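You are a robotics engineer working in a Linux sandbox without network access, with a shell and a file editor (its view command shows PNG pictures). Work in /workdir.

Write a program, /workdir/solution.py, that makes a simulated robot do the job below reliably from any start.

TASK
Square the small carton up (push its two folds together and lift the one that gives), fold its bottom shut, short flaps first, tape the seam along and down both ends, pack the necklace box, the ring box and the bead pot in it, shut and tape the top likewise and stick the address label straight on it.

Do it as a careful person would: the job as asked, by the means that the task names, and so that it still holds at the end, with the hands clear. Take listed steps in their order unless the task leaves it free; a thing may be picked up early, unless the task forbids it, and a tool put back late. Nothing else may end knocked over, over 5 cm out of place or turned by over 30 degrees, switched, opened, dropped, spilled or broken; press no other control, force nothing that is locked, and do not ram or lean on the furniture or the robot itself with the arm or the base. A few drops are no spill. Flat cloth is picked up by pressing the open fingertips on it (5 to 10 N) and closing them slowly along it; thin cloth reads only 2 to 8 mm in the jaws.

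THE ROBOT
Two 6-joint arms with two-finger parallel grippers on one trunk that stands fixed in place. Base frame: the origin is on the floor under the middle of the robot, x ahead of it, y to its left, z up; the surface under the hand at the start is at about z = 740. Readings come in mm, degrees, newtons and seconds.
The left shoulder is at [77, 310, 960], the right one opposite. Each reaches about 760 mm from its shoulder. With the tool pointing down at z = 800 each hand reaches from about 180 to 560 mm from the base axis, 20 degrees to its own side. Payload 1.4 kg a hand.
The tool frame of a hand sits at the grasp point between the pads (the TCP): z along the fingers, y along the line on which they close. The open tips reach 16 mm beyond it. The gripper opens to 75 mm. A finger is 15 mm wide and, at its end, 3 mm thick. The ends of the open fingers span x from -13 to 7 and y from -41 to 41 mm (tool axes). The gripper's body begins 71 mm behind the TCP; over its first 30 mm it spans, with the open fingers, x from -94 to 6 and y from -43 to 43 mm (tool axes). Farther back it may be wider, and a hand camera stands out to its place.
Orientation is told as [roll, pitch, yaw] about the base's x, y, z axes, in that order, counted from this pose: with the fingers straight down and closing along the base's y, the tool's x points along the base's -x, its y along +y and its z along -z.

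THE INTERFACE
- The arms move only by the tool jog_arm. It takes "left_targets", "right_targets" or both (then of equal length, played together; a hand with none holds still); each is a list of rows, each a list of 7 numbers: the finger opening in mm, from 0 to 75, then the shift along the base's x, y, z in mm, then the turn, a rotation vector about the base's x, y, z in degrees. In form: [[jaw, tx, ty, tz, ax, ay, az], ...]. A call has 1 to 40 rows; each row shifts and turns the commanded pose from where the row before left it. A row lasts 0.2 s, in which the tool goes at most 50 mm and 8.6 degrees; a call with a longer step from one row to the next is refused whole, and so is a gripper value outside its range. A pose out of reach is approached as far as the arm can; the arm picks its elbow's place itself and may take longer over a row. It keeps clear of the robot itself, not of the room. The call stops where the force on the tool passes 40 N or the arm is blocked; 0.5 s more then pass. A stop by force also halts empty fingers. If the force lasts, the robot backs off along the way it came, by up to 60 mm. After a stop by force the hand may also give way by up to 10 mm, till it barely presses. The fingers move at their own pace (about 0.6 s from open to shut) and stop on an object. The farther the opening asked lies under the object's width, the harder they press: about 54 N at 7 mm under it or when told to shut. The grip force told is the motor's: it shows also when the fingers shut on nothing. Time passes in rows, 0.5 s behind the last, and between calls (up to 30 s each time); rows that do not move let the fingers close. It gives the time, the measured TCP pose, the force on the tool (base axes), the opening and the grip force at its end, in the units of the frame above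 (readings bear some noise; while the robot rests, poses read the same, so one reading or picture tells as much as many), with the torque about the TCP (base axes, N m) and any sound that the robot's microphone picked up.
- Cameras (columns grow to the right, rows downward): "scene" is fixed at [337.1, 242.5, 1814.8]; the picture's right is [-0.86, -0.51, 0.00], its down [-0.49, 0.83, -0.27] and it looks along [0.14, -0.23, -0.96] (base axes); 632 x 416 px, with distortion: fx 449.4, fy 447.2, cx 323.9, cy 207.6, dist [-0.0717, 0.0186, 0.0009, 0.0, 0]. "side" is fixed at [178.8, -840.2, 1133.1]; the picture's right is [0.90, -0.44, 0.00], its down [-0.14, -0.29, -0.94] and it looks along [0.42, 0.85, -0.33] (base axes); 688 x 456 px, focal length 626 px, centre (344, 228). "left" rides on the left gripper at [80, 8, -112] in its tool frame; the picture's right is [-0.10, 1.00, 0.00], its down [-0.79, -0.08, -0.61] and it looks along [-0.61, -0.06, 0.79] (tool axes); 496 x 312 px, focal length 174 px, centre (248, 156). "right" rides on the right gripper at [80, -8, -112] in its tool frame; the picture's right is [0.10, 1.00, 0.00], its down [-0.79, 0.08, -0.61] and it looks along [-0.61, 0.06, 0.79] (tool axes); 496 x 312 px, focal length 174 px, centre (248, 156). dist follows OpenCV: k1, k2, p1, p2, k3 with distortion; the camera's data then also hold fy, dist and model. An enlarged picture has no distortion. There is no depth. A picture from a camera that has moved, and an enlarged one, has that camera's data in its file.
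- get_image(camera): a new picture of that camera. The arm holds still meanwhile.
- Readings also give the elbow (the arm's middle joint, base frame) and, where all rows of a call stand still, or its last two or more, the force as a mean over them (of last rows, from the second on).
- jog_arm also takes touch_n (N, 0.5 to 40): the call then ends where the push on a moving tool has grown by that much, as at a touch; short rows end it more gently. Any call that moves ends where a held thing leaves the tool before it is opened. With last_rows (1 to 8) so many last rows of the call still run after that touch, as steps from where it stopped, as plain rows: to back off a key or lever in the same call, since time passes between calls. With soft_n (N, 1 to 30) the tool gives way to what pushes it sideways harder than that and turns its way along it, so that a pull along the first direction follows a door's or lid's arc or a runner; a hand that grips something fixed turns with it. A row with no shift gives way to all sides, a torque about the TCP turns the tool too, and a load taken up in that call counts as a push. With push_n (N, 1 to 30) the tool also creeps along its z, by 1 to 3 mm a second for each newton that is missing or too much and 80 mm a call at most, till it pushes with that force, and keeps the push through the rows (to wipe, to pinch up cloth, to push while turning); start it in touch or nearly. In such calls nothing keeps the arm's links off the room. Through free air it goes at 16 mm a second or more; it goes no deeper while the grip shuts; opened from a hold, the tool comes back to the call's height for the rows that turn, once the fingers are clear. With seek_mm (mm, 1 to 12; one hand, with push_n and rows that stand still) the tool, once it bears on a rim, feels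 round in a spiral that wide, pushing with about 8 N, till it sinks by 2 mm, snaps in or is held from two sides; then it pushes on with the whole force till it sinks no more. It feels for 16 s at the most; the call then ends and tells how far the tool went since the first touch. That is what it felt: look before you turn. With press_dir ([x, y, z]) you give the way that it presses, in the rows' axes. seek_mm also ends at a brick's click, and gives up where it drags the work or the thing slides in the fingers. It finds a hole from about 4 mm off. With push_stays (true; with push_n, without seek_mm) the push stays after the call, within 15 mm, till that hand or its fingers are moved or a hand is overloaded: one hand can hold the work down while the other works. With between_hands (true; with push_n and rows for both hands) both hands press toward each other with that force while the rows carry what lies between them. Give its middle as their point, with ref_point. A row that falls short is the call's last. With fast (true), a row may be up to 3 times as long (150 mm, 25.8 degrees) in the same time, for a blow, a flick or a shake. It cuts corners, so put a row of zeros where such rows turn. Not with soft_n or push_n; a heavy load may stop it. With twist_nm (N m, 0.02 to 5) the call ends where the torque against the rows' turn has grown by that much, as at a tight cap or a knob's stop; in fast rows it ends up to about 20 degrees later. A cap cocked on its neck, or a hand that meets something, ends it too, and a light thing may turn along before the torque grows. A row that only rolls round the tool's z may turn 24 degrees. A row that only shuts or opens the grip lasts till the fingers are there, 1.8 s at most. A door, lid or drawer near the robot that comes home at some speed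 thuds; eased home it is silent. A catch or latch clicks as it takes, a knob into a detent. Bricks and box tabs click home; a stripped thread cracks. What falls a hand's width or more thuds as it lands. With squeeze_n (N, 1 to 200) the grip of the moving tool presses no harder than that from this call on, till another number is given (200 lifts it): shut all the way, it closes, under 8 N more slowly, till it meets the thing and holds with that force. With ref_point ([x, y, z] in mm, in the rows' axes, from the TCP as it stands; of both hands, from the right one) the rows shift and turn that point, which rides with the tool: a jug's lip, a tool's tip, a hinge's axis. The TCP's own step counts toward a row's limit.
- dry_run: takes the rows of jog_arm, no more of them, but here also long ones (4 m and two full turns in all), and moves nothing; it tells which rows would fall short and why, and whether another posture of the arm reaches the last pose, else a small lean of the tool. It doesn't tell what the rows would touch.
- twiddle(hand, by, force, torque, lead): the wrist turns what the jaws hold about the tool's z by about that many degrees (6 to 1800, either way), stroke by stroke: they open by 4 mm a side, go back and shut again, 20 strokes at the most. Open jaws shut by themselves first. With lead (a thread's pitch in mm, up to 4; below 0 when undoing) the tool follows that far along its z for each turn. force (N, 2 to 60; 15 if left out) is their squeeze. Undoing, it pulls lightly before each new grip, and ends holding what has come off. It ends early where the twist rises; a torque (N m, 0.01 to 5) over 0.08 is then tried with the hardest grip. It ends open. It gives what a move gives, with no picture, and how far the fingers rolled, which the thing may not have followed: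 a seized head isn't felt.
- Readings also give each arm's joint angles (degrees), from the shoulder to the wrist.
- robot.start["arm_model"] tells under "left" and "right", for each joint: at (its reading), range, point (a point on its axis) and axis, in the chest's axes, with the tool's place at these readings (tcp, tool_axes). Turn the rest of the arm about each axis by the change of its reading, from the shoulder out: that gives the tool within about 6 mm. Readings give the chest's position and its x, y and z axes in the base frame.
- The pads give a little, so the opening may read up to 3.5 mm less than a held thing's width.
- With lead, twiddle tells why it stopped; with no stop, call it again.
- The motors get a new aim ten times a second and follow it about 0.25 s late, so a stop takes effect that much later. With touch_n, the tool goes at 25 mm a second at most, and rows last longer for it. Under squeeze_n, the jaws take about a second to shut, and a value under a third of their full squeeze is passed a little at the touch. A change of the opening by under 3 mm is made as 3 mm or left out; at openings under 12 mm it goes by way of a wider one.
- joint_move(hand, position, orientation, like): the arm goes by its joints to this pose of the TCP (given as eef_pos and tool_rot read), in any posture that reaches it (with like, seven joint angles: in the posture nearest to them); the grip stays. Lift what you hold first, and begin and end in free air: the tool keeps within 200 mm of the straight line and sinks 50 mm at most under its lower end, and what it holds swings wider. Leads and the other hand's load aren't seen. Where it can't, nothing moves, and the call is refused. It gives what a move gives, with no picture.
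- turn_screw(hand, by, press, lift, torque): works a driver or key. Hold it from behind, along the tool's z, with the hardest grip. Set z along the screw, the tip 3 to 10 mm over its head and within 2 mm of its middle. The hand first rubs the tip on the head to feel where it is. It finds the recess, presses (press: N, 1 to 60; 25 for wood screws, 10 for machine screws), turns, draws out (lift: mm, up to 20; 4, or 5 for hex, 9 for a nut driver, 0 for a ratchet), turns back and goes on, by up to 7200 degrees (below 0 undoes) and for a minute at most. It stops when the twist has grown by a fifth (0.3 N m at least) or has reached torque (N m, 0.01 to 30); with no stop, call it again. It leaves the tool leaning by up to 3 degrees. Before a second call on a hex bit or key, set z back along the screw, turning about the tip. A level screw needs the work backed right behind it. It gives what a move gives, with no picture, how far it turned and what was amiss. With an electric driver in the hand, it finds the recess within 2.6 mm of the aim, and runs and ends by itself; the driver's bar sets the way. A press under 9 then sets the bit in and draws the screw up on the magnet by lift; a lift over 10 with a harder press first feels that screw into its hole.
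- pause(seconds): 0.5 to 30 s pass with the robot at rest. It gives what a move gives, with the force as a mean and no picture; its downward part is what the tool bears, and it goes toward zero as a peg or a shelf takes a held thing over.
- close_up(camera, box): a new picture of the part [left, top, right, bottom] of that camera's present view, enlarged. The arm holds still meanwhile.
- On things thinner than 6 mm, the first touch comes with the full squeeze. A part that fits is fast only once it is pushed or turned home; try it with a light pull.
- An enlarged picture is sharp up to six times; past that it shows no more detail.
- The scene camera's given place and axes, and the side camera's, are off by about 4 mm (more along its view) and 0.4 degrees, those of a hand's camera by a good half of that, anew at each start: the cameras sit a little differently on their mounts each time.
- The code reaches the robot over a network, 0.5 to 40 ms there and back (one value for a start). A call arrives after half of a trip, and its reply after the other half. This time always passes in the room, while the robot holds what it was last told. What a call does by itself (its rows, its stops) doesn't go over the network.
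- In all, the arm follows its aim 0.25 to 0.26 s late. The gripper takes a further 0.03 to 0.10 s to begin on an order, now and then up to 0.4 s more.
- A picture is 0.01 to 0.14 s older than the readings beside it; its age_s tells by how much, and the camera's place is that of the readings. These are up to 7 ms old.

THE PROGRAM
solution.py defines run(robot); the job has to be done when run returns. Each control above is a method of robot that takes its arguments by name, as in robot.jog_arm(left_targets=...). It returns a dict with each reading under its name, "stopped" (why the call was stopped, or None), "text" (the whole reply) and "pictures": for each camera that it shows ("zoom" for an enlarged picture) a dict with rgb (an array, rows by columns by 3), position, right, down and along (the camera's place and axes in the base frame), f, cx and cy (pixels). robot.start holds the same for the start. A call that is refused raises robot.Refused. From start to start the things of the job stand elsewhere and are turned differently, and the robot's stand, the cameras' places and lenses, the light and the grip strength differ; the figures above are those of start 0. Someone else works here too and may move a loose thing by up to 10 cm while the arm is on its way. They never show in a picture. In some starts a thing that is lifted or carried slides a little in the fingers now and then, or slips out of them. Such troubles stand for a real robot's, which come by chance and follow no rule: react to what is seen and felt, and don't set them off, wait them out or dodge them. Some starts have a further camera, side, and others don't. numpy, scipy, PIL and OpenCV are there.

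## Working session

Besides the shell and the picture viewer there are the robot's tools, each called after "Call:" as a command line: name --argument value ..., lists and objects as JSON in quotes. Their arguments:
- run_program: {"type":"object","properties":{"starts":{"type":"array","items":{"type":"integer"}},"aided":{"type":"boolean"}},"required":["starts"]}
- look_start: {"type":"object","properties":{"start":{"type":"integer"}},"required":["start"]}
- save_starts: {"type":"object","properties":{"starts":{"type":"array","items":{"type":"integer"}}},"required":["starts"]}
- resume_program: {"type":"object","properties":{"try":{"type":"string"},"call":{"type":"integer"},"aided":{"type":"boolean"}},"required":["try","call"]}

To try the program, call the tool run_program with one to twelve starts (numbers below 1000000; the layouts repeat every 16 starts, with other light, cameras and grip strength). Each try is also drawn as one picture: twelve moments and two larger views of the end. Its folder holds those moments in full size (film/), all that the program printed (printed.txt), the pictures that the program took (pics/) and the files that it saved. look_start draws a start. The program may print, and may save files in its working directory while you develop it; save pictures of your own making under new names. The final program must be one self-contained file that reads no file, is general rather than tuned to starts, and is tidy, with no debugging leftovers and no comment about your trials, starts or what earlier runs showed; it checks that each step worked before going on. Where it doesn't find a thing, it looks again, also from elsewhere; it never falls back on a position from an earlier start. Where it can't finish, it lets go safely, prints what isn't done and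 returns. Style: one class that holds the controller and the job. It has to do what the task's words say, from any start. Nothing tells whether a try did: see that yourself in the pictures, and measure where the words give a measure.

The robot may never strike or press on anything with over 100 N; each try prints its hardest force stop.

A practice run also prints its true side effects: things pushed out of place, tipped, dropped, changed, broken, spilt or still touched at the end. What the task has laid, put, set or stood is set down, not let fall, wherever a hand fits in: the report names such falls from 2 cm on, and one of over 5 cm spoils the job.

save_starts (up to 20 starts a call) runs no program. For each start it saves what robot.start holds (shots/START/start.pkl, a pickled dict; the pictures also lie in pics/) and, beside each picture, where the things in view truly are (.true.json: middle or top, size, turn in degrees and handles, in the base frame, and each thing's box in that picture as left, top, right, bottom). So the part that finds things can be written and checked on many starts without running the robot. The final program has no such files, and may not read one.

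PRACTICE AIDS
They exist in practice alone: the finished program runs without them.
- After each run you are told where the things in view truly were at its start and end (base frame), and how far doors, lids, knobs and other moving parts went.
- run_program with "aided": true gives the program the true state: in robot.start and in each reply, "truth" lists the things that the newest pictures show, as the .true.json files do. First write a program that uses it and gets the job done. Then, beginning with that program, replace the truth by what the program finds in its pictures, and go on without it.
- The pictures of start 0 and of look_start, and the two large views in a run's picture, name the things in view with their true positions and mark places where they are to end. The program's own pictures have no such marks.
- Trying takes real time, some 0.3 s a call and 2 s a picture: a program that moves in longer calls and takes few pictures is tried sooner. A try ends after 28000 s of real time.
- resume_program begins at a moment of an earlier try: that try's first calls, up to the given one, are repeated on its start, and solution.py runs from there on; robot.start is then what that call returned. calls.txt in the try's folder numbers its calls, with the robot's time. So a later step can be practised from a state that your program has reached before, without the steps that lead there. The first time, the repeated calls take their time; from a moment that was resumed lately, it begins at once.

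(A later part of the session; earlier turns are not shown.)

```bash
cd /workdir; cat src/20_look.py src/05_sight.py
```

```text
    # ---------------------------------------------------------------- looking

    def view(self, camera, picture):
        """Make a view of a picture: the camera's true place, colours against the table top's, the robot masked."""
        colour = np.log(cv2.GaussianBlur(picture["rgb"].astype(np.float32), (0, 0), 0.7) + 6)
        view = View(np.array(picture["position"]), np.column_stack([picture[key] for key in ("right", "down", "along")]),
                    picture["f"], vec(picture["cx"], picture["cy"]),
                    colour[..., 0] - colour[..., 1], colour[..., 1] - colour[..., 2], colour[..., 1], None)
        if camera in SIDE:
            view = self.mounted(camera, view, self.reading(camera), self.skew[camera])
        parts = []
        for hand in SIDE:
            p, R = self.pose(hand)
            own = hand_parts(self.width(hand))[:3 if hand == camera else 5]
            parts += [p + grown(part, 5 if hand == camera else 10) @ R.T for part in own]
            if hand != camera:
                parts += [point + grid(*[(-50, 50)] * 3) for point in spine(hand, joints_for(hand, p, R))]
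                parts += [grown(wrist_motor(hand, p, R), 12)]
        free = silhouette(view, [part for part in parts if ((part - view.p) @ view.R)[:, 2].min() > 5]) == 0
        top = silhouette(view, [grid((x, x + 50), (y, y + 50), (TABLE,)) for x in range(350, 700, 50) for y in range(-650, 400, 50)
                                if (vec(x, y, TABLE) - view.p) @ view.R[:, 2] > 80]) > 0
        top &= free & (np.abs(view.red) < 0.2) & (np.abs(view.yellow - 0.05) < 0.25) & (view.light > np.log(70))
        if top.mean() > 0.08 or camera not in self.tints:
            self.tints[camera] = [np.median(channel[top if top.any() else free]) for channel in view[4:7]]
        return View(*view[:4], *(channel - tint for channel, tint in zip(view[4:7], self.tints[camera])), free)

    @staticmethod
    def mounted(hand, view, reading, skew):
        """A hand camera's view, moved from its reported place to its true one."""
        p, R = chain(hand, joints_for(hand, *reading) + skew[:6])[2:]
        change = R @ reading[1].T
        return view._replace(p=p + skew[6:9] + R @ skew[9:] + change @ (view.p - reading[0]), R=change @ view.R)

    def look(self, camera):
        return self.view(camera, self.call("get_image", camera=camera)["pictures"][camera])

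    def overview(self, point=None, size=None):
        """An undistorted picture by the scene camera: of all that it sees, or of a stretch around a point."""
        whole = self.scene["rgb"].shape[1::-1]
        box = vec(0, 0, *whole)
        if point is not None:
            local = (point - self.scene["position"]) @ np.column_stack([self.scene[key] for key in ("right", "down", "along")])
            middle = local[:2] / local[2] * self.scene["f"] + (self.scene["cx"], self.scene["cy"])
            half = np.minimum(vec(whole[0] / whole[1], 1) * self.scene["f"] * size / 2 / local[2], box[2:] / 2)
            middle = np.clip(middle, half, whole - half)
            box = np.concatenate([middle - half, middle + half])
        return self.view("scene", self.call("close_up", camera="scene", box=[int(v) for v in box])["pictures"]["zoom"])

    def viewpoints(self, hand, point, distances, heights=(50, 62, 74, 86)):
        """Ways from which the hand's camera sees a point above the fingers, with their joint angles."""
        found = []
        for distance, height, bearing, roll in product(distances, heights, range(0, 360, 20), range(0, 360, 30)):
            towards = level(bearing) * cos(height) - Z * sin(height)
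            R = axes(towards, level(roll) + Z * 0.01) @ turn(Y, 10)
            way = touch(point - towards * distance, R, 75, at=LENS)
            q = self.joints(hand, way)
            if (q > RANGE[:, 0] + 10).all() and (q < RANGE[:, 1] - 10).all() and q[2] > BEND + 25:
                found.append((way, q))
        return found

    def look_at(self, hand, point, distance, wish=lambda way: 0.0, **options):
        """Take a picture of a point with a hand, from the nearest good place."""
        here = self.joints(hand, self.way[hand])
        choices = self.viewpoints(hand, point, (distance, distance * 1.2), **options)
        for way, _ in sorted(choices, key=lambda choice: wish(choice[0]) + 0.3 * norm(choice[1] - here)):
            if self.fits(hand, way):
                self.travel(hand, way)
                return self.look(hand)
        raise Trouble(f"the {hand} hand finds no place to look from")

    def know(self, name, pose):
        """Keep a thing's pose and a block around it; None takes it off the table."""
        self.poses.pop(name, None)
        self.things.pop(name, None)
        if pose is not None:
            parts = placed([LABEL_ROOM], *pose) if name == "label" else KINDS[name].shape(pose)
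            parts = parts[2:5] if name == "tape gun" else [np.vstack(parts)]
            self.poses[name], self.things[name] = vec(*pose), [around(part, pose[2]) for part in parts]

    def sight(self, view, name, but=()):
        """A view with the mask of a thing's colour, and where neither the robot nor another thing interferes."""
        others = [grown(part, 4)
                  for other, pose in self.poses.items() if other not in (name, *but) for part in KINDS[other].shape(pose)]
        if name == "carton" and self.packed:
            others += placed([grid((-88, 88), (-58, 58), (0, 62))], *self.poses["carton"][:3])
        known = view.free & (silhouette(view, [part for part in others if ((part - view.p) @ view.R[:, 2]).min() > 5]) == 0)
        if name in ("bead pot", "ring box", "feeder", "carton"):
            known &= silhouette(view, self.patches(view, limit=1000 if name == "feeder" else 720)) > 0
        return view, KINDS[name].colour(view), known

    def patches(self, view, near=None, within=None, limit=1000):
        """Squares that cover the table top, or its part near a point, in front of a camera."""
        middles = grid(np.arange(200, limit, 20), np.arange(-900, 800, 20), (TABLE,))
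        middles = middles[(middles - view.p) @ view.R[:, 2] > 40]
        if near is not None:
            middles = middles[norm(middles[:, :2] - near[:2]) < within]
        return [middle + grid((-10, 10), (-10, 10), (0,)) for middle in middles if self.inland(middle) > 10]

    def inland(self, point):
        """How far a point lies inside the table top's outline."""
        return cv2.pointPolygonTest(self.top, (float(point[0]), float(point[1])), True)

    def find_table(self, *views):
        sheet = np.stack(np.meshgrid(np.arange(0, 1300, 4.0), np.arange(-1100, 1000, 4.0), TABLE), axis=-1)[:, :, 0]
        plain = np.any([(sample(view, table_colour(view) & view.free, sheet) > 0.5) & (norm(sheet - view.p) < 2 * (view.p[2] - TABLE))
                        for view in views], axis=0)
        plain = cv2.morphologyEx(plain.astype(np.uint8), cv2.MORPH_OPEN, np.ones((5, 5)))
        _, regions, stats, _ = cv2.connectedComponentsWithStats(plain)
        if len(stats) < 2:
            raise Trouble("the table isn't seen")
        self.top = cv2.convexHull(sheet[regions == 1 + stats[1:, cv2.CC_STAT_AREA].argmax()][:, :2].astype(np.float32))

    def locate(self, name, views, guess, within=0, spread=(12, 12, 6), turns=None, but=()):
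        """A thing's pose in some views, looked for within a distance of a guess; and how badly it matches."""
        kind = KINDS[name]
        sights = [self.sight(view, name, but) for view in views]
        if within:
            turns = period_of(name, guess) / 2 if turns is None else turns
            region = self.patches(views[0], vec(*guess), within)
            guess = search(sights[0], kind.shape, guess, guess[2] + np.arange(-turns, turns + 1, 7.5), region, kind.shades)
        pose, _, misfit = fit(sights, kind.shape, guess, spread, shades=kind.shades)
        if name == "tape gun":              # the roll alone doesn't tell how the gun is turned
            (roller, G), (view, mask, known) = gun_frame(pose), sights[0]
            handle = sample(view, mask * known, roller + grid(range(-285, -184, 10), (0,), (30,))[None] @ G.T)
            misfit = max(misfit, 0.55 * ((handle > 0.7).sum() < 3))
        return pose, misfit

    def spot(self, name, view, guess, within):
        """Locate a thing in a view, whichever way up it is."""
        found = []
        for rest, reach in product(sorted(KINDS[name].rests, key=lambda rest: rest != tuple(guess[3:])), (0, within)):
            pose, misfit = self.locate(name, [view], (*guess[:3], *rest), reach, but=("flat carton",) * (name in GOODS))
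            found.append((pose, misfit + 0.04 * any(rest)))
            if misfit < 0.12:
                break
        return min(found, key=lambda each: each[1])

    def hunt(self, name, guess=(450, -100, 0), gone=False):
        """Find a thing anywhere on the table: with the scene camera, or else with the hands' cameras.

        If it has been seen to be gone from the guess, the scene camera isn't believed to see it there."""
        self.know(name, None)
        pose, misfit = self.spot(name, self.overview(), guess, 1500)
        misfit += gone and norm(pose[:2] - guess[:2]) < 20
        likely = vec(*(pose if misfit < 0.6 else guess)[:2])
        places = sorted([likely, *product((400, 580), range(-560, 400, 180))], key=lambda place: norm(place - likely))
        while misfit > 0.4 and places:
            place = vec(*places.pop(0), TABLE)
            hand = "left" if place[1] > -100 else "right"
            self.park(OTHER[hand])
            pose, misfit = self.spot(name, self.look_at(hand, place, 300), [*place[:2], guess[2]], 200)
        if misfit > 0.4:
            raise Trouble(f"the {name} isn't found")
        self.know(name, pose)
        return pose

    def is_there(self, hand, name, within):
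        """Measure a thing under a hand with its camera; tells whether it is about where it was thought to be."""
        before = self.poses[name]
        pose, misfit = self.spot(name, self.look(hand), before, 130); log('seen', name, pose, misfit)
        if misfit > (0.5 if norm((pose - before)[:2]) < 12 else 0.35):
            self.go(hand, self.shifted(hand, Z * 50))
            self.park(hand)
            self.hunt(name, before, gone=True)
            return False
        period = period_of(name, pose)
        pose[2] = nearest(pose[2], before[2], period) if period > 45 else before[2]
        self.know(name, pose)
        return norm(pose - before) < within

    def confirm(self, view=None):
        """Make sure that the carton still stands where it was measured, as far as the arms let it be seen."""
        name = "carton" if "carton" in self.poses else "flat carton"
        middle = self.things[name][0].p
        view, card, known = self.sight(view or self.overview(middle, 620), "carton", but=("flat carton",))
        cover = silhouette(view, KINDS[name].shape(self.poses[name])) > 0
        pixel = norm(middle - view.p) / view.f
        close = cv2.blur(cover.astype(np.float32), (int(120 / pixel),) * 2) > 0.01
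        loads = [grown(self.way[hand].p + load @ self.way[hand].R.T, 10) for hand, load in self.held.items() if len(load)]
        wrong = known & close & (silhouette(view, loads) == 0) & np.where(cover, table_colour(view), card > 0.5)
        wrong = cv2.morphologyEx(wrong.astype(np.uint8), cv2.MORPH_OPEN, np.ones((int(12 / pixel),) * 2)); log('confirm', round(wrong.sum() * pixel ** 2))
        if wrong.sum() * pixel ** 2 > 900:
            raise Trouble("the carton has been moved")

    def survey(self):
        """Find the table and all things on it, and learn where the hands truly are."""
        self.things["unknown"] = [Block(vec(520, 0, TABLE), np.eye(3), vec(280, 900, 75))]
        self.park(*sorted(SIDE, key=lambda hand: -SIDE[hand] * self.way[hand].p[1]))
        view = self.overview()
        self.find_table(view)
        missing = []
        for name in ("tape gun", "flat carton", "feeder", *GOODS):
            pose, misfit = self.locate(name, [view], (500, -100, 0, *KINDS[name].rests[0]), 1500)
            if misfit < 0.4:
                self.know(name, pose)
            else:
                missing.append(name)
        if "flat carton" in missing:
            missing.remove("flat carton")
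            self.hunt("flat carton")
        self.measure_flat()
        if not missing:
            del self.things["unknown"]
        for hand in SIDE:
            self.calibrate(hand)
        self.find_table(view, *map(self.look, SIDE))
        for name in missing:
            self.hunt(name)
        self.find_label()
        self.things.pop("unknown", None)
        sweep = grid(np.linspace(-106, 106, 9), np.linspace(-75, 150, 8), (50,))
        self.rolling = max(ROLLING, key=lambda place: min(self.gap(placed([sweep], *place)[0], FIXED), 45))
        self.surveyed = True

    def measure_flat(self):
        """Measure the flat carton; the slots between its upper flaps tell which end is which."""
        x, y, yaw = self.poses["flat carton"]
        view = self.overview(vec(x, y, TABLE) + 70 * level(yaw), 520)
        pose, misfit = self.locate("flat carton", [view], (x, y, yaw), 130, turns=30)
        if misfit > 0.15:
            pose = self.hunt("flat carton", (x, y, yaw))
            view = self.overview(vec(*pose[:2], TABLE) + 70 * level(pose[2]), 520)
        ends = [pose, vec(*pose[:2] + 140 * level(pose[2])[:2], pose[2] + 180)]
        slots = grid(np.arange(33, 48), (-105, -90, -75, 75, 90, 105), (12,))
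        dark = [sample(view, view.light, placed([slots], *end)[0].reshape(-1, 6, 3)).min(axis=0).mean() for end in ends]
        pose = self.locate("flat carton", [view], ends[int(np.argmin(dark))])[0]
        self.know("flat carton", (*pose[:2], nearest(pose[2], -80)))

    def calibrate(self, hand):
        """Learn how the arm differs from its readings, from pictures of the flat carton in many postures."""
        for _ in range(3):
            pose = self.poses["flat carton"]
            choices = self.viewpoints(hand, vec(*pose[:2], TABLE) + 70 * level(pose[2]), (290, 350, 410), (38, 50, 62, 74, 86))
            choices = [choice for choice in choices if self.fits(hand, choice[0])]
            chosen, shots = [], []
            for _ in range(min(7, len(choices))):
                chosen.append(max(choices, key=lambda choice: min(
                    [norm((choice[1] - q) * vec(0.5, 1, 1, 1, 1.5, 0.6)) for _, q in chosen] or [-abs(choice[1][5])])))
            for way, _ in sorted(chosen, key=lambda choice: choice[1][5]):
                self.travel(hand, way)
                shots.append((self.look(hand), self.reading(hand)))
            self.park(hand)
            self.measure_flat()
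            skew, agreeing = self.skew_from(hand, shots)
            if agreeing >= 4 and norm(self.poses["flat carton"] - pose) < 3:
                self.skew[hand] = skew
                self.way[hand] = Way(*self.place(hand, joints_for(hand, *self.asked[hand])), 75, NONE, NONE)
                return
        raise Trouble(f"the {hand} arm can't be calibrated")

    def skew_from(self, hand, shots):
        """The skew that explains pictures of the flat carton, and how many of them agree with it."""
        parts = KINDS["flat carton"].shape(self.poses["flat carton"])

        def misses(skew):
            out = [skew / SKEW_SPREAD]
            for (view, reading), seen, weight in matches:
                true = self.mounted(hand, view, reading, skew)
                out.append(0.3 * weight @ np.concatenate([true.p - seen.p, turn_vector(true.R @ seen.R.T)]))
            return np.concatenate(out)

        skew = np.zeros(12)
        for blurs, spread, limit in (((10, 7, 4, 2), 1.0, 0.1), ((7, 4, 2), 0.6, 0.06), ((4, 2, 1, 1), 0.6, 0.03)):
            matches = []
            for shot in shots:
                view = self.mounted(hand, *shot, skew)
                change, information, misfit = fit([self.sight(view, "flat carton")], lambda _: parts, np.zeros(6),
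                                                  vec(12, 12, 12, 3, 3, 3) * spread, blurs, nudged)
                if misfit < limit:
                    matches.append((shot, nudged(view, change), np.linalg.cholesky(information).T))
            skew = least_squares(misses, skew, loss="cauchy", f_scale=1.5).x
        return skew, int((norm(misses(skew)[12:].reshape(-1, 6)) < 4).sum())

# -------------------------------------------------------------------- pictures

def project(view, points):
    local = (points - view.p) @ view.R
    return local[..., :2] / np.maximum(local[..., 2:], 5) * view.f + view.centre


def on_level(view, pixel, z=TABLE):
    """The point at a height that a pixel shows."""
    ray = view.R @ vec(*(pixel - view.centre) / view.f, 1)
    return view.p + ray * (z - view.p[2]) / ray[2]


def nudged(view, change):
    """The same picture, as taken by a camera that is shifted and turned."""
    return view._replace(p=view.p + change[:3], R=turn(change[3:]) @ view.R)


def sample(view, image, points):
    """The values of an image at a sheet of points in the room."""
    where = (project(view, points) - 0.5).astype(np.float32)
    return cv2.remap(image.astype(np.float32), where[..., 0], where[..., 1], cv2.INTER_LINEAR)


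def silhouette(view, parts, window=None, fine=1, shades=None):
    """The share of each pixel that convex parts cover; the window is (left, top, columns, rows, pixel size).

    Parts with shades are layers that hide each other, and the first of them is flat."""
    left, top, columns, rows, size = window or (0, 0, *view.light.shape[::-1], 1)
    canvas = np.zeros((rows * fine, columns * fine), np.uint8)
    layers = list(zip(parts, shades or [1] * len(parts)))
    if shades and np.linalg.det(parts[0][:3] - view.p) < 0:
        layers.reverse()
    for part, shade in layers:
        points = np.clip((project(view, part) - (left, top)) * fine / size - 0.5, -8000, 8000)
        cv2.fillConvexPoly(canvas, cv2.convexHull(np.round(points * 16).astype(np.int32)), 255 * shade, cv2.LINE_8, 4)
    return cv2.resize(canvas, (columns, rows), interpolation=cv2.INTER_AREA).astype(np.float32) / 255


def search(sight, shape, guess, yaws, region, shades=None):
    """The pose, within a region of the table, at which a shape covers a mask best."""
    view, mask, known = sight
    rows, columns = np.array(mask.shape) // 2
    evidence = cv2.resize((mask * known + 0.3 * ~known).astype(np.float32), (columns, rows), interpolation=cv2.INTER_AREA)
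    allowed = silhouette(view, region, (0, 0, columns, rows, 2)) > 0
    anchor = project(view, vec(*guess[:2], TABLE))
    best = (-np.inf, guess)
    for yaw in yaws:
        parts = shape([*guess[:2], yaw, *guess[3:]])
        radius = min(int(np.abs(project(view, np.vstack(parts)) - anchor).max() / 2) + 5, columns)
        cover = silhouette(view, parts, (*(anchor - 2 * radius - 1), 2 * radius + 1, 2 * radius + 1, 2), 1, shades)
        rim = cv2.dilate(cover, np.ones((7, 7))) - cover
        score = cv2.filter2D(evidence, -1, cover / (cover.sum() + 1) - 0.5 * rim / (rim.sum() + 1), borderType=cv2.BORDER_CONSTANT)
        _, top, _, pixel = cv2.minMaxLoc(np.where(allowed, score, -1))
        if top > best[0]:
            best = (top, [*on_level(view, 2 * vec(*pixel) + 1)[:2], yaw, *guess[3:]])
    return vec(*best[1])


def fit(sights, shape, guess, spread, blurs=(7, 4, 2, 1, 1), moved=lambda view, x: view, shades=None):
    """Fit the silhouette of shape(x) to masks; a sight is a view, a mask and where that mask can be trusted.

    Those numbers of x that have no spread are kept. Gives x, its information matrix, and the share of the silhouette that is wrong
    or could not be seen."""
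    guess, spread = np.array(guess, float), np.maximum(np.pad(spread, (0, len(guess) - len(spread))), 1e-6)
    crops = []
    for view, mask, known in sights:
        points = project(view, np.vstack(shape(guess)))
        extent = np.ptp(points, axis=0).max()
        low = np.maximum(points.min(axis=0) - 0.25 * extent - 6, 0).astype(int)
        high = np.minimum(points.max(axis=0) + 0.25 * extent + 6, mask.shape[::-1]).astype(int)
        size = max(1, round((high - low).max() / 220))
        columns, rows = (high - low) // size
        if min(columns, rows) > 8:
            cut = np.s_[low[1]:low[1] + rows * size, low[0]:low[0] + columns * size]
            crops.append((view, (*low, columns, rows, size), *(
                cv2.resize(image[cut].astype(np.float32), (columns, rows), interpolation=cv2.INTER_AREA)
                for image in (mask * known, known))))
    if not crops:
        return guess, np.diag(spread ** -2), 1.0

    def misfit(x, blur):
        parts = shape(x)
        return np.concatenate([
            cv2.GaussianBlur(silhouette(moved(view, x), parts, window, 4, shades) * known - mask, (0, 0), blur)
            [::blur, ::blur].ravel() for view, window, mask, known in crops]) * blur ** 1.5

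    x, free = guess.copy(), spread > 1e-5
    for blur in blurs:
        for _ in range(3):
            miss, steps = misfit(x, blur), spread * 0.02 * (blur + 1)
            slopes = np.column_stack([misfit(x + step, blur) - misfit(x - step, blur) if step.max() > 1e-5 else 0 * miss
                                      for step in np.diag(steps)]) / (2 * steps)
            information = slopes.T @ slopes + np.diag(spread ** -2)
            x -= free * np.linalg.solve(information, slopes.T @ miss + (x - guess) / spread ** 2)
    wrong = seen = whole = 0.0
    for view, window, mask, known in crops:
        cover = silhouette(moved(view, x), shape(x), window, 4, shades)
        close = cv2.blur(cover, (max(window[2:4]) // 10,) * 2) + cover > 0.01
        wrong += np.abs(cover * known - mask)[close].sum()
        seen, whole = seen + (cover * known).sum(), whole + cover.sum()
    return x, information, wrong / seen if seen > 0.3 * whole > 0 else 1.0
```

```bash
cd /workdir; cat src/30_goods.py src/50_carton.py
```

```text
    # ---------------------------------------------------------------- handling the goods

    def grips(self, hand, name, pose, depth, tilts=range(-40, 41, 8), offsets=(0,)):
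        """The ways to grip one of the goods, the best first, each with how much room it leaves."""
        _, width, height = size_of(name, pose)
        depth = 28 if pose[3] else min(depth, height - 7)
        others = self.others(name, "flat carton" * bool(pose[3]))
        found = []
        for yaw, tilt, offset in product(pose[2] + np.arange(0, 360, period_of(name, pose)), tilts, offsets):
            point = vec(*pose[:2], TABLE + height - depth) - level(yaw) * offset * (not pose[3])
            way = touch(point, grasp_axes(level(yaw), tilt), width + 20)
            ways = [way._replace(p=way.p + Z * up) for up in (0, 30, 70)]
            free = min(self.ease(hand, ways, others), min(self.hand_points(hand, *way[:3])[:, 2]) - TABLE + 2)
            found.append((min(free, 6) + 0.2 * min(self.ease(hand, ways), 20) - 0.03 * abs(tilt) - 0.08 * abs(offset), free, way))
        return [grip[1:] for grip in sorted(found, key=lambda grip: -grip[0])]

    def pick(self, hand, name, plan):
        """Grip a thing where it is seen; plan(pose) gives the way of the grip and what is to follow."""
        for attempt in range(6):
            planned = self.poses[name]
            way, sequel = plan(planned)
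            self.travel(hand, way._replace(p=way.p + Z * 70, jaw=75))
            if not self.is_there(hand, name, 7 + 3 * attempt):
                continue
            pose = self.poses[name]
            way = carried(way, planned, pose)
            self.go(hand, way._replace(p=way.p + Z * 55))
            miss = self.settle(hand, way._replace(p=way.p + Z * 40))
            if not self.is_there(hand, name, 12):
                continue
            self.go(hand, way._replace(p=way.p + miss), speed=80, rest=1)
            self.go(hand, self.shifted(hand, jaw=0), rest=5, squeeze_n=15)
            if name == "tape gun":
                self.go(hand, self.shifted(hand), rest=3, squeeze_n=200)
            if np.abs(self.width(hand) + 1 - (vec(22, 31) if name == "tape gun" else size_of(name, pose))).min() < 4:
                self.take(hand, name, pose)
                return sequel
            self.let_go(hand, 75)
            self.go(hand, self.shifted(hand, Z * 70))
        raise Trouble(f"the {name} can't be gripped")

    def take(self, hand, name, pose):
        """Note that a hand holds a thing that it has gripped on the table."""
        p, R = self.pose(hand)
        self.know(name, pose)
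        self.held[hand] = (np.vstack([corners(block) for block in self.things[name]]) - p) @ R
        self.taken[hand] = name, pose, self.way[hand]
        self.know(name, None)

    def shift(self, name, spots):
        """Carry one of the goods to the first spot, of those that spots(pose) gives, that suits."""
        others = self.others(name)

        def plan(hand, pose):
            grips, goals = self.grips(hand, name, pose, 22, offsets=(0, 30, -30)[:3 if name == "necklace box" else 1]), spots(pose)
            for need, (free, grip) in product((5, 1), grips[:6]):
                for goal in goals if free >= need else ():
                    way = carried(grip, pose, goal)._replace(jaw=grip.jaw - 4)
                    if self.ease(hand, [way, way._replace(p=way.p + Z * 70)], others) > need:
                        return grip, (goal, way._replace(jaw=0))
            raise Trouble(f"there is no way to move the {name}")

        hand = max(SIDE, key=lambda hand: min(self.grips(hand, name, self.poses[name], 19)[0][0], 6 if hand == "left" else 5))
        self.park(OTHER[hand])
        goal, way = self.pick(hand, name, partial(plan, hand))
        self.go(hand, self.shifted(hand, Z * 12), speed=60)
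        self.set_down(hand, name, goal, way)

    def set_down(self, hand, name, pose, way):
        self.travel(hand, way._replace(p=way.p + Z * 14), upright=True)
        self.go(hand, way._replace(p=way.p + self.settle(hand, way._replace(p=way.p + Z * 8)), force=-Z), speed=30, rest=1)
        self.let_go(hand, min(self.width(hand) + 17, 75))
        self.know(name, pose)
        self.go(hand, self.shifted(hand, Z * 70))

    def let_go(self, hand, jaw):
        self.go(hand, self.shifted(hand, jaw=jaw), rest=3, squeeze_n=200)
        self.held[hand] = np.zeros((0, 3))
        self.taken.pop(hand, None)

    def vacant(self, name, pose, margin):
        """Whether a thing would stand well on the table and apart from all other things."""
        block = around(np.vstack(KINDS[name].shape(pose)), pose[2])
        points = block.p + grid(np.linspace(-1, 1, 7), (-1, 0, 1), (-1,)) * block.half @ block.R.T + Z * 4
        return min(map(self.inland, points)) > 12 and self.gap(points, self.others(name)) > margin

    def shared_spots(self, name, pose):
        """Free spots that both hands reach."""
        goals = [vec(*goal, pose[3]) for goal in grid(range(300, 481, 20), range(-20, 121, 20), pose[2] + np.arange(-90, 91, 30))]
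        goals.sort(key=lambda goal: norm((goal[:3] - (380, 35, pose[2])) * vec(1, 1, 0.2)))
        return [goal for goal in goals if self.vacant(name, goal, 25)]

    @staticmethod
    def in_zone(zone, name, pose):
        return outside(zone, around(np.vstack(KINDS[name].shape(pose)), pose[2])) < 25

    def in_the_way(self, zone, but=None):
        """Those of the goods that stand close to some points on the table."""
        return [name for name in GOODS if name != but and name in self.poses and self.in_zone(zone, name, self.poses[name])]

    def clear_away(self, zone, but=None):
        """Put the goods aside that are in the way; what the left hand doesn't reach, the right one brings nearer to it."""
        wide = grown(zone, 6)
        for _ in range(7):
            if not self.in_the_way(zone, but):
                return
            name = max(self.in_the_way(zone, but), key=lambda name: self.grips("left", name, self.poses[name], 19)[0][0])

            def spots(pose):
                goals = [vec(*goal, pose[3]) for goal in grid(range(300, 560, 20), range(100, 460, 20), pose[2] + vec(0, -45, 45))]
                goals.sort(key=lambda goal: norm((goal - pose)[:3] * vec(1, 1, 0.3)) + 0.5 * norm(goal[:2] - (330, 120)))
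                goals = [goal for goal in goals if self.vacant(name, goal, 15) and not self.in_zone(wide, name, goal)]
                goals.sort(key=lambda goal: not self.vacant(name, goal, 32))
                return goals + self.shared_spots(name, pose)

            self.shift(name, spots)
        raise Trouble("the goods can't be put aside")

    # ---------------------------------------------------------------- handling the opened carton

    def frame(self):
        """The point on the table under the carton's middle, the seam's direction, and the direction across it."""
        x, y, yaw = self.poses["carton"][:3]
        return vec(x, y, TABLE), level(yaw), level(yaw + 90)

    def expect(self, **changes):
        """Note what a step should have changed on the carton."""
        names = ("x", "y", "yaw", "tilt", "skewed", "left", "right", "near", "far", "lower")
        self.know("carton", [changes.get(name, value) for name, value in zip(names, self.poses["carton"])])

    def unfolded(self):
        """The upper flaps that are still to be folded, in their order."""
        return [name for name, (k, folded) in FLAPS.items() if self.poses["carton"][k] < folded]

    def with_flaps(self, view, pose):
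        """The standing carton's pose, with those upper flaps corrected whose edges are not where they should be."""
        steps = np.hypot(*[cv2.morphologyEx(tone, cv2.MORPH_GRADIENT, np.ones((3, 3))) for tone in (view.light, 2 * view.red)])
        evidence, pose = (ramp(steps, 0, 0.2) - 0.5) * view.free, pose.copy()
        for name, (k, folded) in reversed(FLAPS.items()):
            if (self.seams, name) not in self.creased or name in SIDE and pose[7:9].max() > 15:
                continue
            angles = np.arange(-8, 97 if k < 7 else 61, 4)
            scores = vec(*[evidence[carton_edges(view, (*pose[:k], angle, *pose[k + 1:]))].sum() for angle in angles])
            expected, doubt = (angles >= folded, 5) if pose[k] >= folded else (np.abs(angles - pose[k]) < 9, 60)
            if scores.max() > scores[expected].max() + doubt:
                pose[k] = angles[scores.argmax()]
        return pose

    def measure(self):
        """Measure the carton with the scene camera; of the states that it may be in, take the one that fits best."""
        expected = self.poses["carton"]
        view = self.overview(vec(*expected[:2], TABLE + 100), 700)

        def match(guess, within=170):
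            spread = (12, 12, 5, 0, 2 if self.seams or guess[6] > 45 else 8)
            return self.locate("carton", [view], guess, within, spread, turns=30, but=("flat carton",))

        pose, misfit = match(expected)
        shut = 90 * bool(self.seams)
        others = []
        if self.former is not None and np.abs(self.former - expected)[[3, 9]].max() > 45:
            others += [match(self.former)]
        if misfit > 0.1:
            others += [match((*expected[:3], 90, 0, *[shut] * 4, 0)), match((*expected[:3], 0, 0, 0, 0, 0, 0, shut))]
        for other, worse in others:
            if worse < misfit - 0.015:
                log('   other', other, round(worse, 3), 'against', pose, round(misfit, 3))
                pose, misfit = other, worse
        if "flat carton" in self.poses:
            flat, worse = self.locate("flat carton", [view], self.poses["flat carton"], 130, turns=30, but=("carton",))
            self.know("flat carton", flat if worse < misfit else None)
            if worse < misfit:
                return self.know("carton", None)
        if not pose[3] and pose[7] < 80 and ((seen := self.with_flaps(view, pose)) != pose).any():
            log('   flaps', seen, 'against', pose)
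            pose, misfit = match(seen, 0)
        self.misfit = misfit
        if misfit > 0.3:
            raise Trouble("the carton isn't seen in any state that it should be in")
        self.know("carton", pose)

    def stand(self):
        """Pinch a long flap and stand the carton at its place; one that lies on its side is tipped on to its far end."""
        x, y, yaw, tilt, skewed = self.poses["carton"][:5]
        goal, lower = FOLDING[bool(self.seams)], 90 * bool(self.seams)
        skews = (skewed, 0) if self.seams else (-skewed if tilt else skewed, -18)        # a standing carton springs back further

        def pinch(slant, swing, along, share=0.0, jaw=0.0, back=0.0, up=0.0):
            angle, skew = 90 - tilt * (1 - share), np.interp(share, (0, 1), skews)
            *place, course = vec(x, y, yaw) + (goal - (x, y, yaw)) * share
            seam, across = level(course), level(course + 90)
            middle = vec(*place, TABLE + up + 73 * cos(angle) + (52 + 70 * cos(lower)) * sin(angle))
            flap = -across * (102 + back) + Z * (72 * cos(skew) + 0.1 * back) - seam * (along + 72 * sin(skew))
            R = turn(-seam, angle + slant * (1 - share)) @ axes(cos(swing) * across + sin(swing) * seam, across)
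            return touch(middle + turn(-seam, angle) @ flap, R, jaw, at=vec(0, 0, 12))

        def room(grip):
            return min(self.ease("left", [pinch(*grip), pinch(*grip, back=50), pinch(*grip, 0.35, up=25)]), 6)

        grip = max(((slant, swing, along) for along, swing in product((30, 0), (60, 66))
                    for slant in (range(15, 43, 3) if tilt else (0, -8, 8))), key=room); log('pinch', grip, room(grip))
        if room(grip) < 2:
            return self.slide(LYING if tilt else goal)
        pinch = partial(pinch, *grip)
        self.travel("left", pinch(0, 50, 50))
        self.confirm()
        self.go("left", pinch(0, 50), speed=100, rest=1)
        self.go("left", pinch(0), rest=4)
        if self.width("left") < 1:
            raise Trouble("the flap wasn't caught")
        self.go("left", [pinch(share, up=np.interp(share, (0, 0.2, 1), (10, 25, 20))) for share in np.linspace(0, 1, 7)], speed=120)
        self.go("left", pinch(1)._replace(force=-2 * Z), speed=30, rest=2)
        self.expect(x=goal[0], y=goal[1], yaw=goal[2], tilt=0, skewed=skews[1], left=0, right=0, near=0, far=-3, lower=lower)
        self.go("left", pinch(1, 50), rest=2)
        self.go("left", pinch(1, 50, 70))

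    def rim(self):
        """The middle of the carton's upper face, once that is shut."""
        return self.frame()[0] + Z * (106.5 + 69 * cos(self.poses["carton"][-1]))

    def fold_short(self, hand):
        """Fold the short flap on a hand's side in, so far that it stays there; the other hand backs the opposite wall."""
        middle, seam, across = self.rim() - Z * 7, *self.frame()[1:]
        other, inward = OTHER[hand], seam * SIDE[hand]
        hinge = (seam * 101.7 + across * 14) * SIDE[hand]
        tools = {"left": axes(turn(seam, 20) @ (seam * sin(30) - Z * cos(30)), -across),
                 "right": axes(turn(seam, 32) @ (-seam * sin(3) - Z * cos(3)), -across)}

        def ways(angle, force=0.0, gap=0.0, up=0.0):
            along, onto = inward * sin(angle) + Z * cos(angle), inward * cos(angle) - Z * sin(angle)
            level_force = force * max(cos(angle), 0)
            fold = touch(middle - hinge + along * (59 if force else 55) - onto * 3 + Z * up, tools[hand], 36,
                         onto * force - Z * 0.3 * level_force, vec(0, -18 * np.sign(tools[hand][:, 1] @ inward), 16))
            back = touch(middle + hinge + inward * (5 + gap) + Z * (1.3 * up - 14), tools[other], 0, -inward * level_force)
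            return (fold, back) if hand == "left" else (back, fold)

        self.approach(*ways(-15, gap=18, up=60))
        self.move(*ways(-15, gap=18), speed=100, rest=1)
        self.creased.add((self.seams, hand))
        steps = ((0, 1), (10, 3.5), (20, 5.5), (30, 6), (45, 6), (60, 6), (75, 6), (90, 6), (105, 5), (118, 5), (129, 6))
        self.move(*zip(*[ways(*step) for step in steps]), speed=40, rest=1)
        if self.strayed(hand):
            raise Trouble("the flap isn't felt under the finger")
        self.expect(skewed=0, **{hand: 70})
        self.move(*zip(*[ways(angle, gap=12) for angle in (120, 100, 80, 60, 40)], ways(30, gap=12, up=50)), speed=80)

    def fold_long(self, name):
        """Pinch the far or the near long flap and fold it; the right hand keeps the short ones under the first."""
        middle, seam, across = self.rim(), *self.frame()[1:]
        side, start = 1 if name == "far" else -1, max(self.poses["carton"][FLAPS[name][0]], 0)

        def hold(up, along=55, roll=0, down=0.0, aside=12):
            R = turn(across, roll) @ axes(turn(seam, 33) @ -Z, -across)
            return touch(middle + seam * along - across * aside + Z * up, R, 75, -Z * down, vec(0, 39 * np.sign(R[:, 1] @ seam), 16))

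        def pinch(angle, jaw=0.0, down=0.0, twist=0.0, back=0.0):
            T, forward = turn(seam, side * angle), -Z * cos(72) + seam * sin(72)
            point = middle - Z * 3.5 + side * across * 70 - seam * 82 + T @ (Z * 54 + side * across * 2 - forward * back)
            way = touch(point, T @ axes(forward, -Z), jaw, -Z * down, at=vec(0, 0, 12))
            return way._replace(torque=way.torque + side * seam * twist)

        def bend(*steps, **options):
            self.go("left", [pinch(max(angle, start), 0, *push) for angle, *push in steps], speed=60, spin=30, **options)
            log('bend', steps[-1], self.width("left"), self.pose("left")[0] - self.way["left"].p, turn_vector(self.pose("left")[1] @ self.way["left"].R.T))
            if not 1 < self.width("left") < 4.5 or self.strayed("left"):
                raise Trouble("the flap is jammed or has slipped out")

        self.approach(pinch(start, 45, back=60), hold(110) if side == 1 else self.way["right"])
        self.go("left", pinch(start, 45), speed=100, rest=1)
        self.go("left", pinch(start), rest=3)
        if self.width("left") < 1:
            raise Trouble("the flap wasn't caught")
        self.creased.add((self.seams, name))
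        if side == 1:       # one finger takes the right flap down, and only then can the other one reach over the left flap
            bend((0, 4.5))
            self.go("right", [hold(45, roll=22), hold(0, 54, 22, 2), hold(0, 38, 22, 1)], speed=70)
            along = 38 - np.clip((self.tip("right") - self.way["right"].p - self.way["right"].R @ TIP) @ seam, 0, 12)
            self.go("right", [hold(0, along, 22, 1), hold(-4, along, 8), hold(-10, 38)], speed=70)
        bend((0, 7), (15, 7, 0.3), (30, 5, 0.15))
        bend((45, 5))
        if side == 1:
            self.go("right", hold(110, 39, aside=30))
            self.park("right")
        bend((60, 5), (84, 4.5), rest=2)
        self.expect(left=85, right=85, **{name: 38})
        self.go("left", [pinch(60, 0, 3), pinch(42)])
        self.go("left", pinch(42, 34), rest=1)
        self.go("left", pinch(42, 34, back=45))

    def carry(self, path, force):
        """Press two fingertips on the carton's ends and take the axle between them through some points, each with a yaw."""
        body = np.vstack(hand_parts(0)) - TIP
        body = body[body[:, 2] < 0] / norm(body[body[:, 2] < 0])[:, None]

        def way(hand, R, point, yaw, gap=0.0, force=0.0):
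            inward, R = level(yaw) * SIDE[hand], turn(Z, yaw) @ R
            return touch(point - inward * (103.5 + gap), R, 0, inward * force, max(TIPS, key=lambda at: inward @ R @ at))

        def tool(hand):
            def slope(R):           # by how many degrees the hand keeps off the wall
                return -np.degrees((SIDE[hand] * body @ R[0]).max())

            def merit(R):
                ways = [way(hand, R, *path[k], 20) for k in (0, 2, -1)]
                low = min(self.hand_points(hand, *way[:3])[:, 2].min() for way in ways) - TABLE
                return min(self.ease(hand, ways, self.others("carton")), low - 8, slope(R))

            options = [axes(level(90 - 90 * SIDE[hand] + swing) * cos(pitch) - Z * sin(pitch), Z) @ turn(Z, roll)
                       for swing, pitch, roll in product(range(-60, 31, 6), (15, 25, 35, 45), range(0, 360, 15))]
            return max((R for R in options if slope(R) > 4), key=merit)

        tools = {hand: tool(hand) for hand in SIDE}

        def ways(*where):
            return [way(hand, R, *where) for hand, R in tools.items()]

        self.approach(*ways(*path[0], 22))
        self.move(*ways(*path[0], 8), speed=80)
        self.move(*ways(*path[0], 0, force), speed=30, rest=1)
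        self.move(*zip(*[ways(*step, 0, force) for step in path]), speed=50, rest=1)
        self.move(*zip(ways(*path[-1]), ways(*path[-1], 22)), speed=70)

    def slide(self, goal):
        """Slide the carton to a place."""
        height, forward = (TABLE + 65, 0) if self.poses["carton"][3] else (self.rim()[2] - 55, -25)
        self.carry([(vec(x, y, height) + forward * level(yaw + 90), yaw) for x, y, yaw in np.linspace(self.poses["carton"][:3], goal, 5)], 5)
        self.expect(x=goal[0], y=goal[1], yaw=goal[2])

    def roll_over(self):
        """Lift the carton, which stands on its open flaps, by an axle near its front, and let it swing down on its back."""
        middle, _, across = self.frame()
        yaw = self.poses["carton"][2]
        path = ((-43, 120), (-43, 150), (-43, 190), (-35, 188), (-10, 177), (20, 163), (45, 148), (60, 132), (65, 113))
        self.carry([(middle + across * forward + Z * up, yaw) for forward, up in path], 8)
        self.know("carton", (*(middle + across * 70)[:2], yaw, 90, 0, 90, 90, 90, 90, 0))
```

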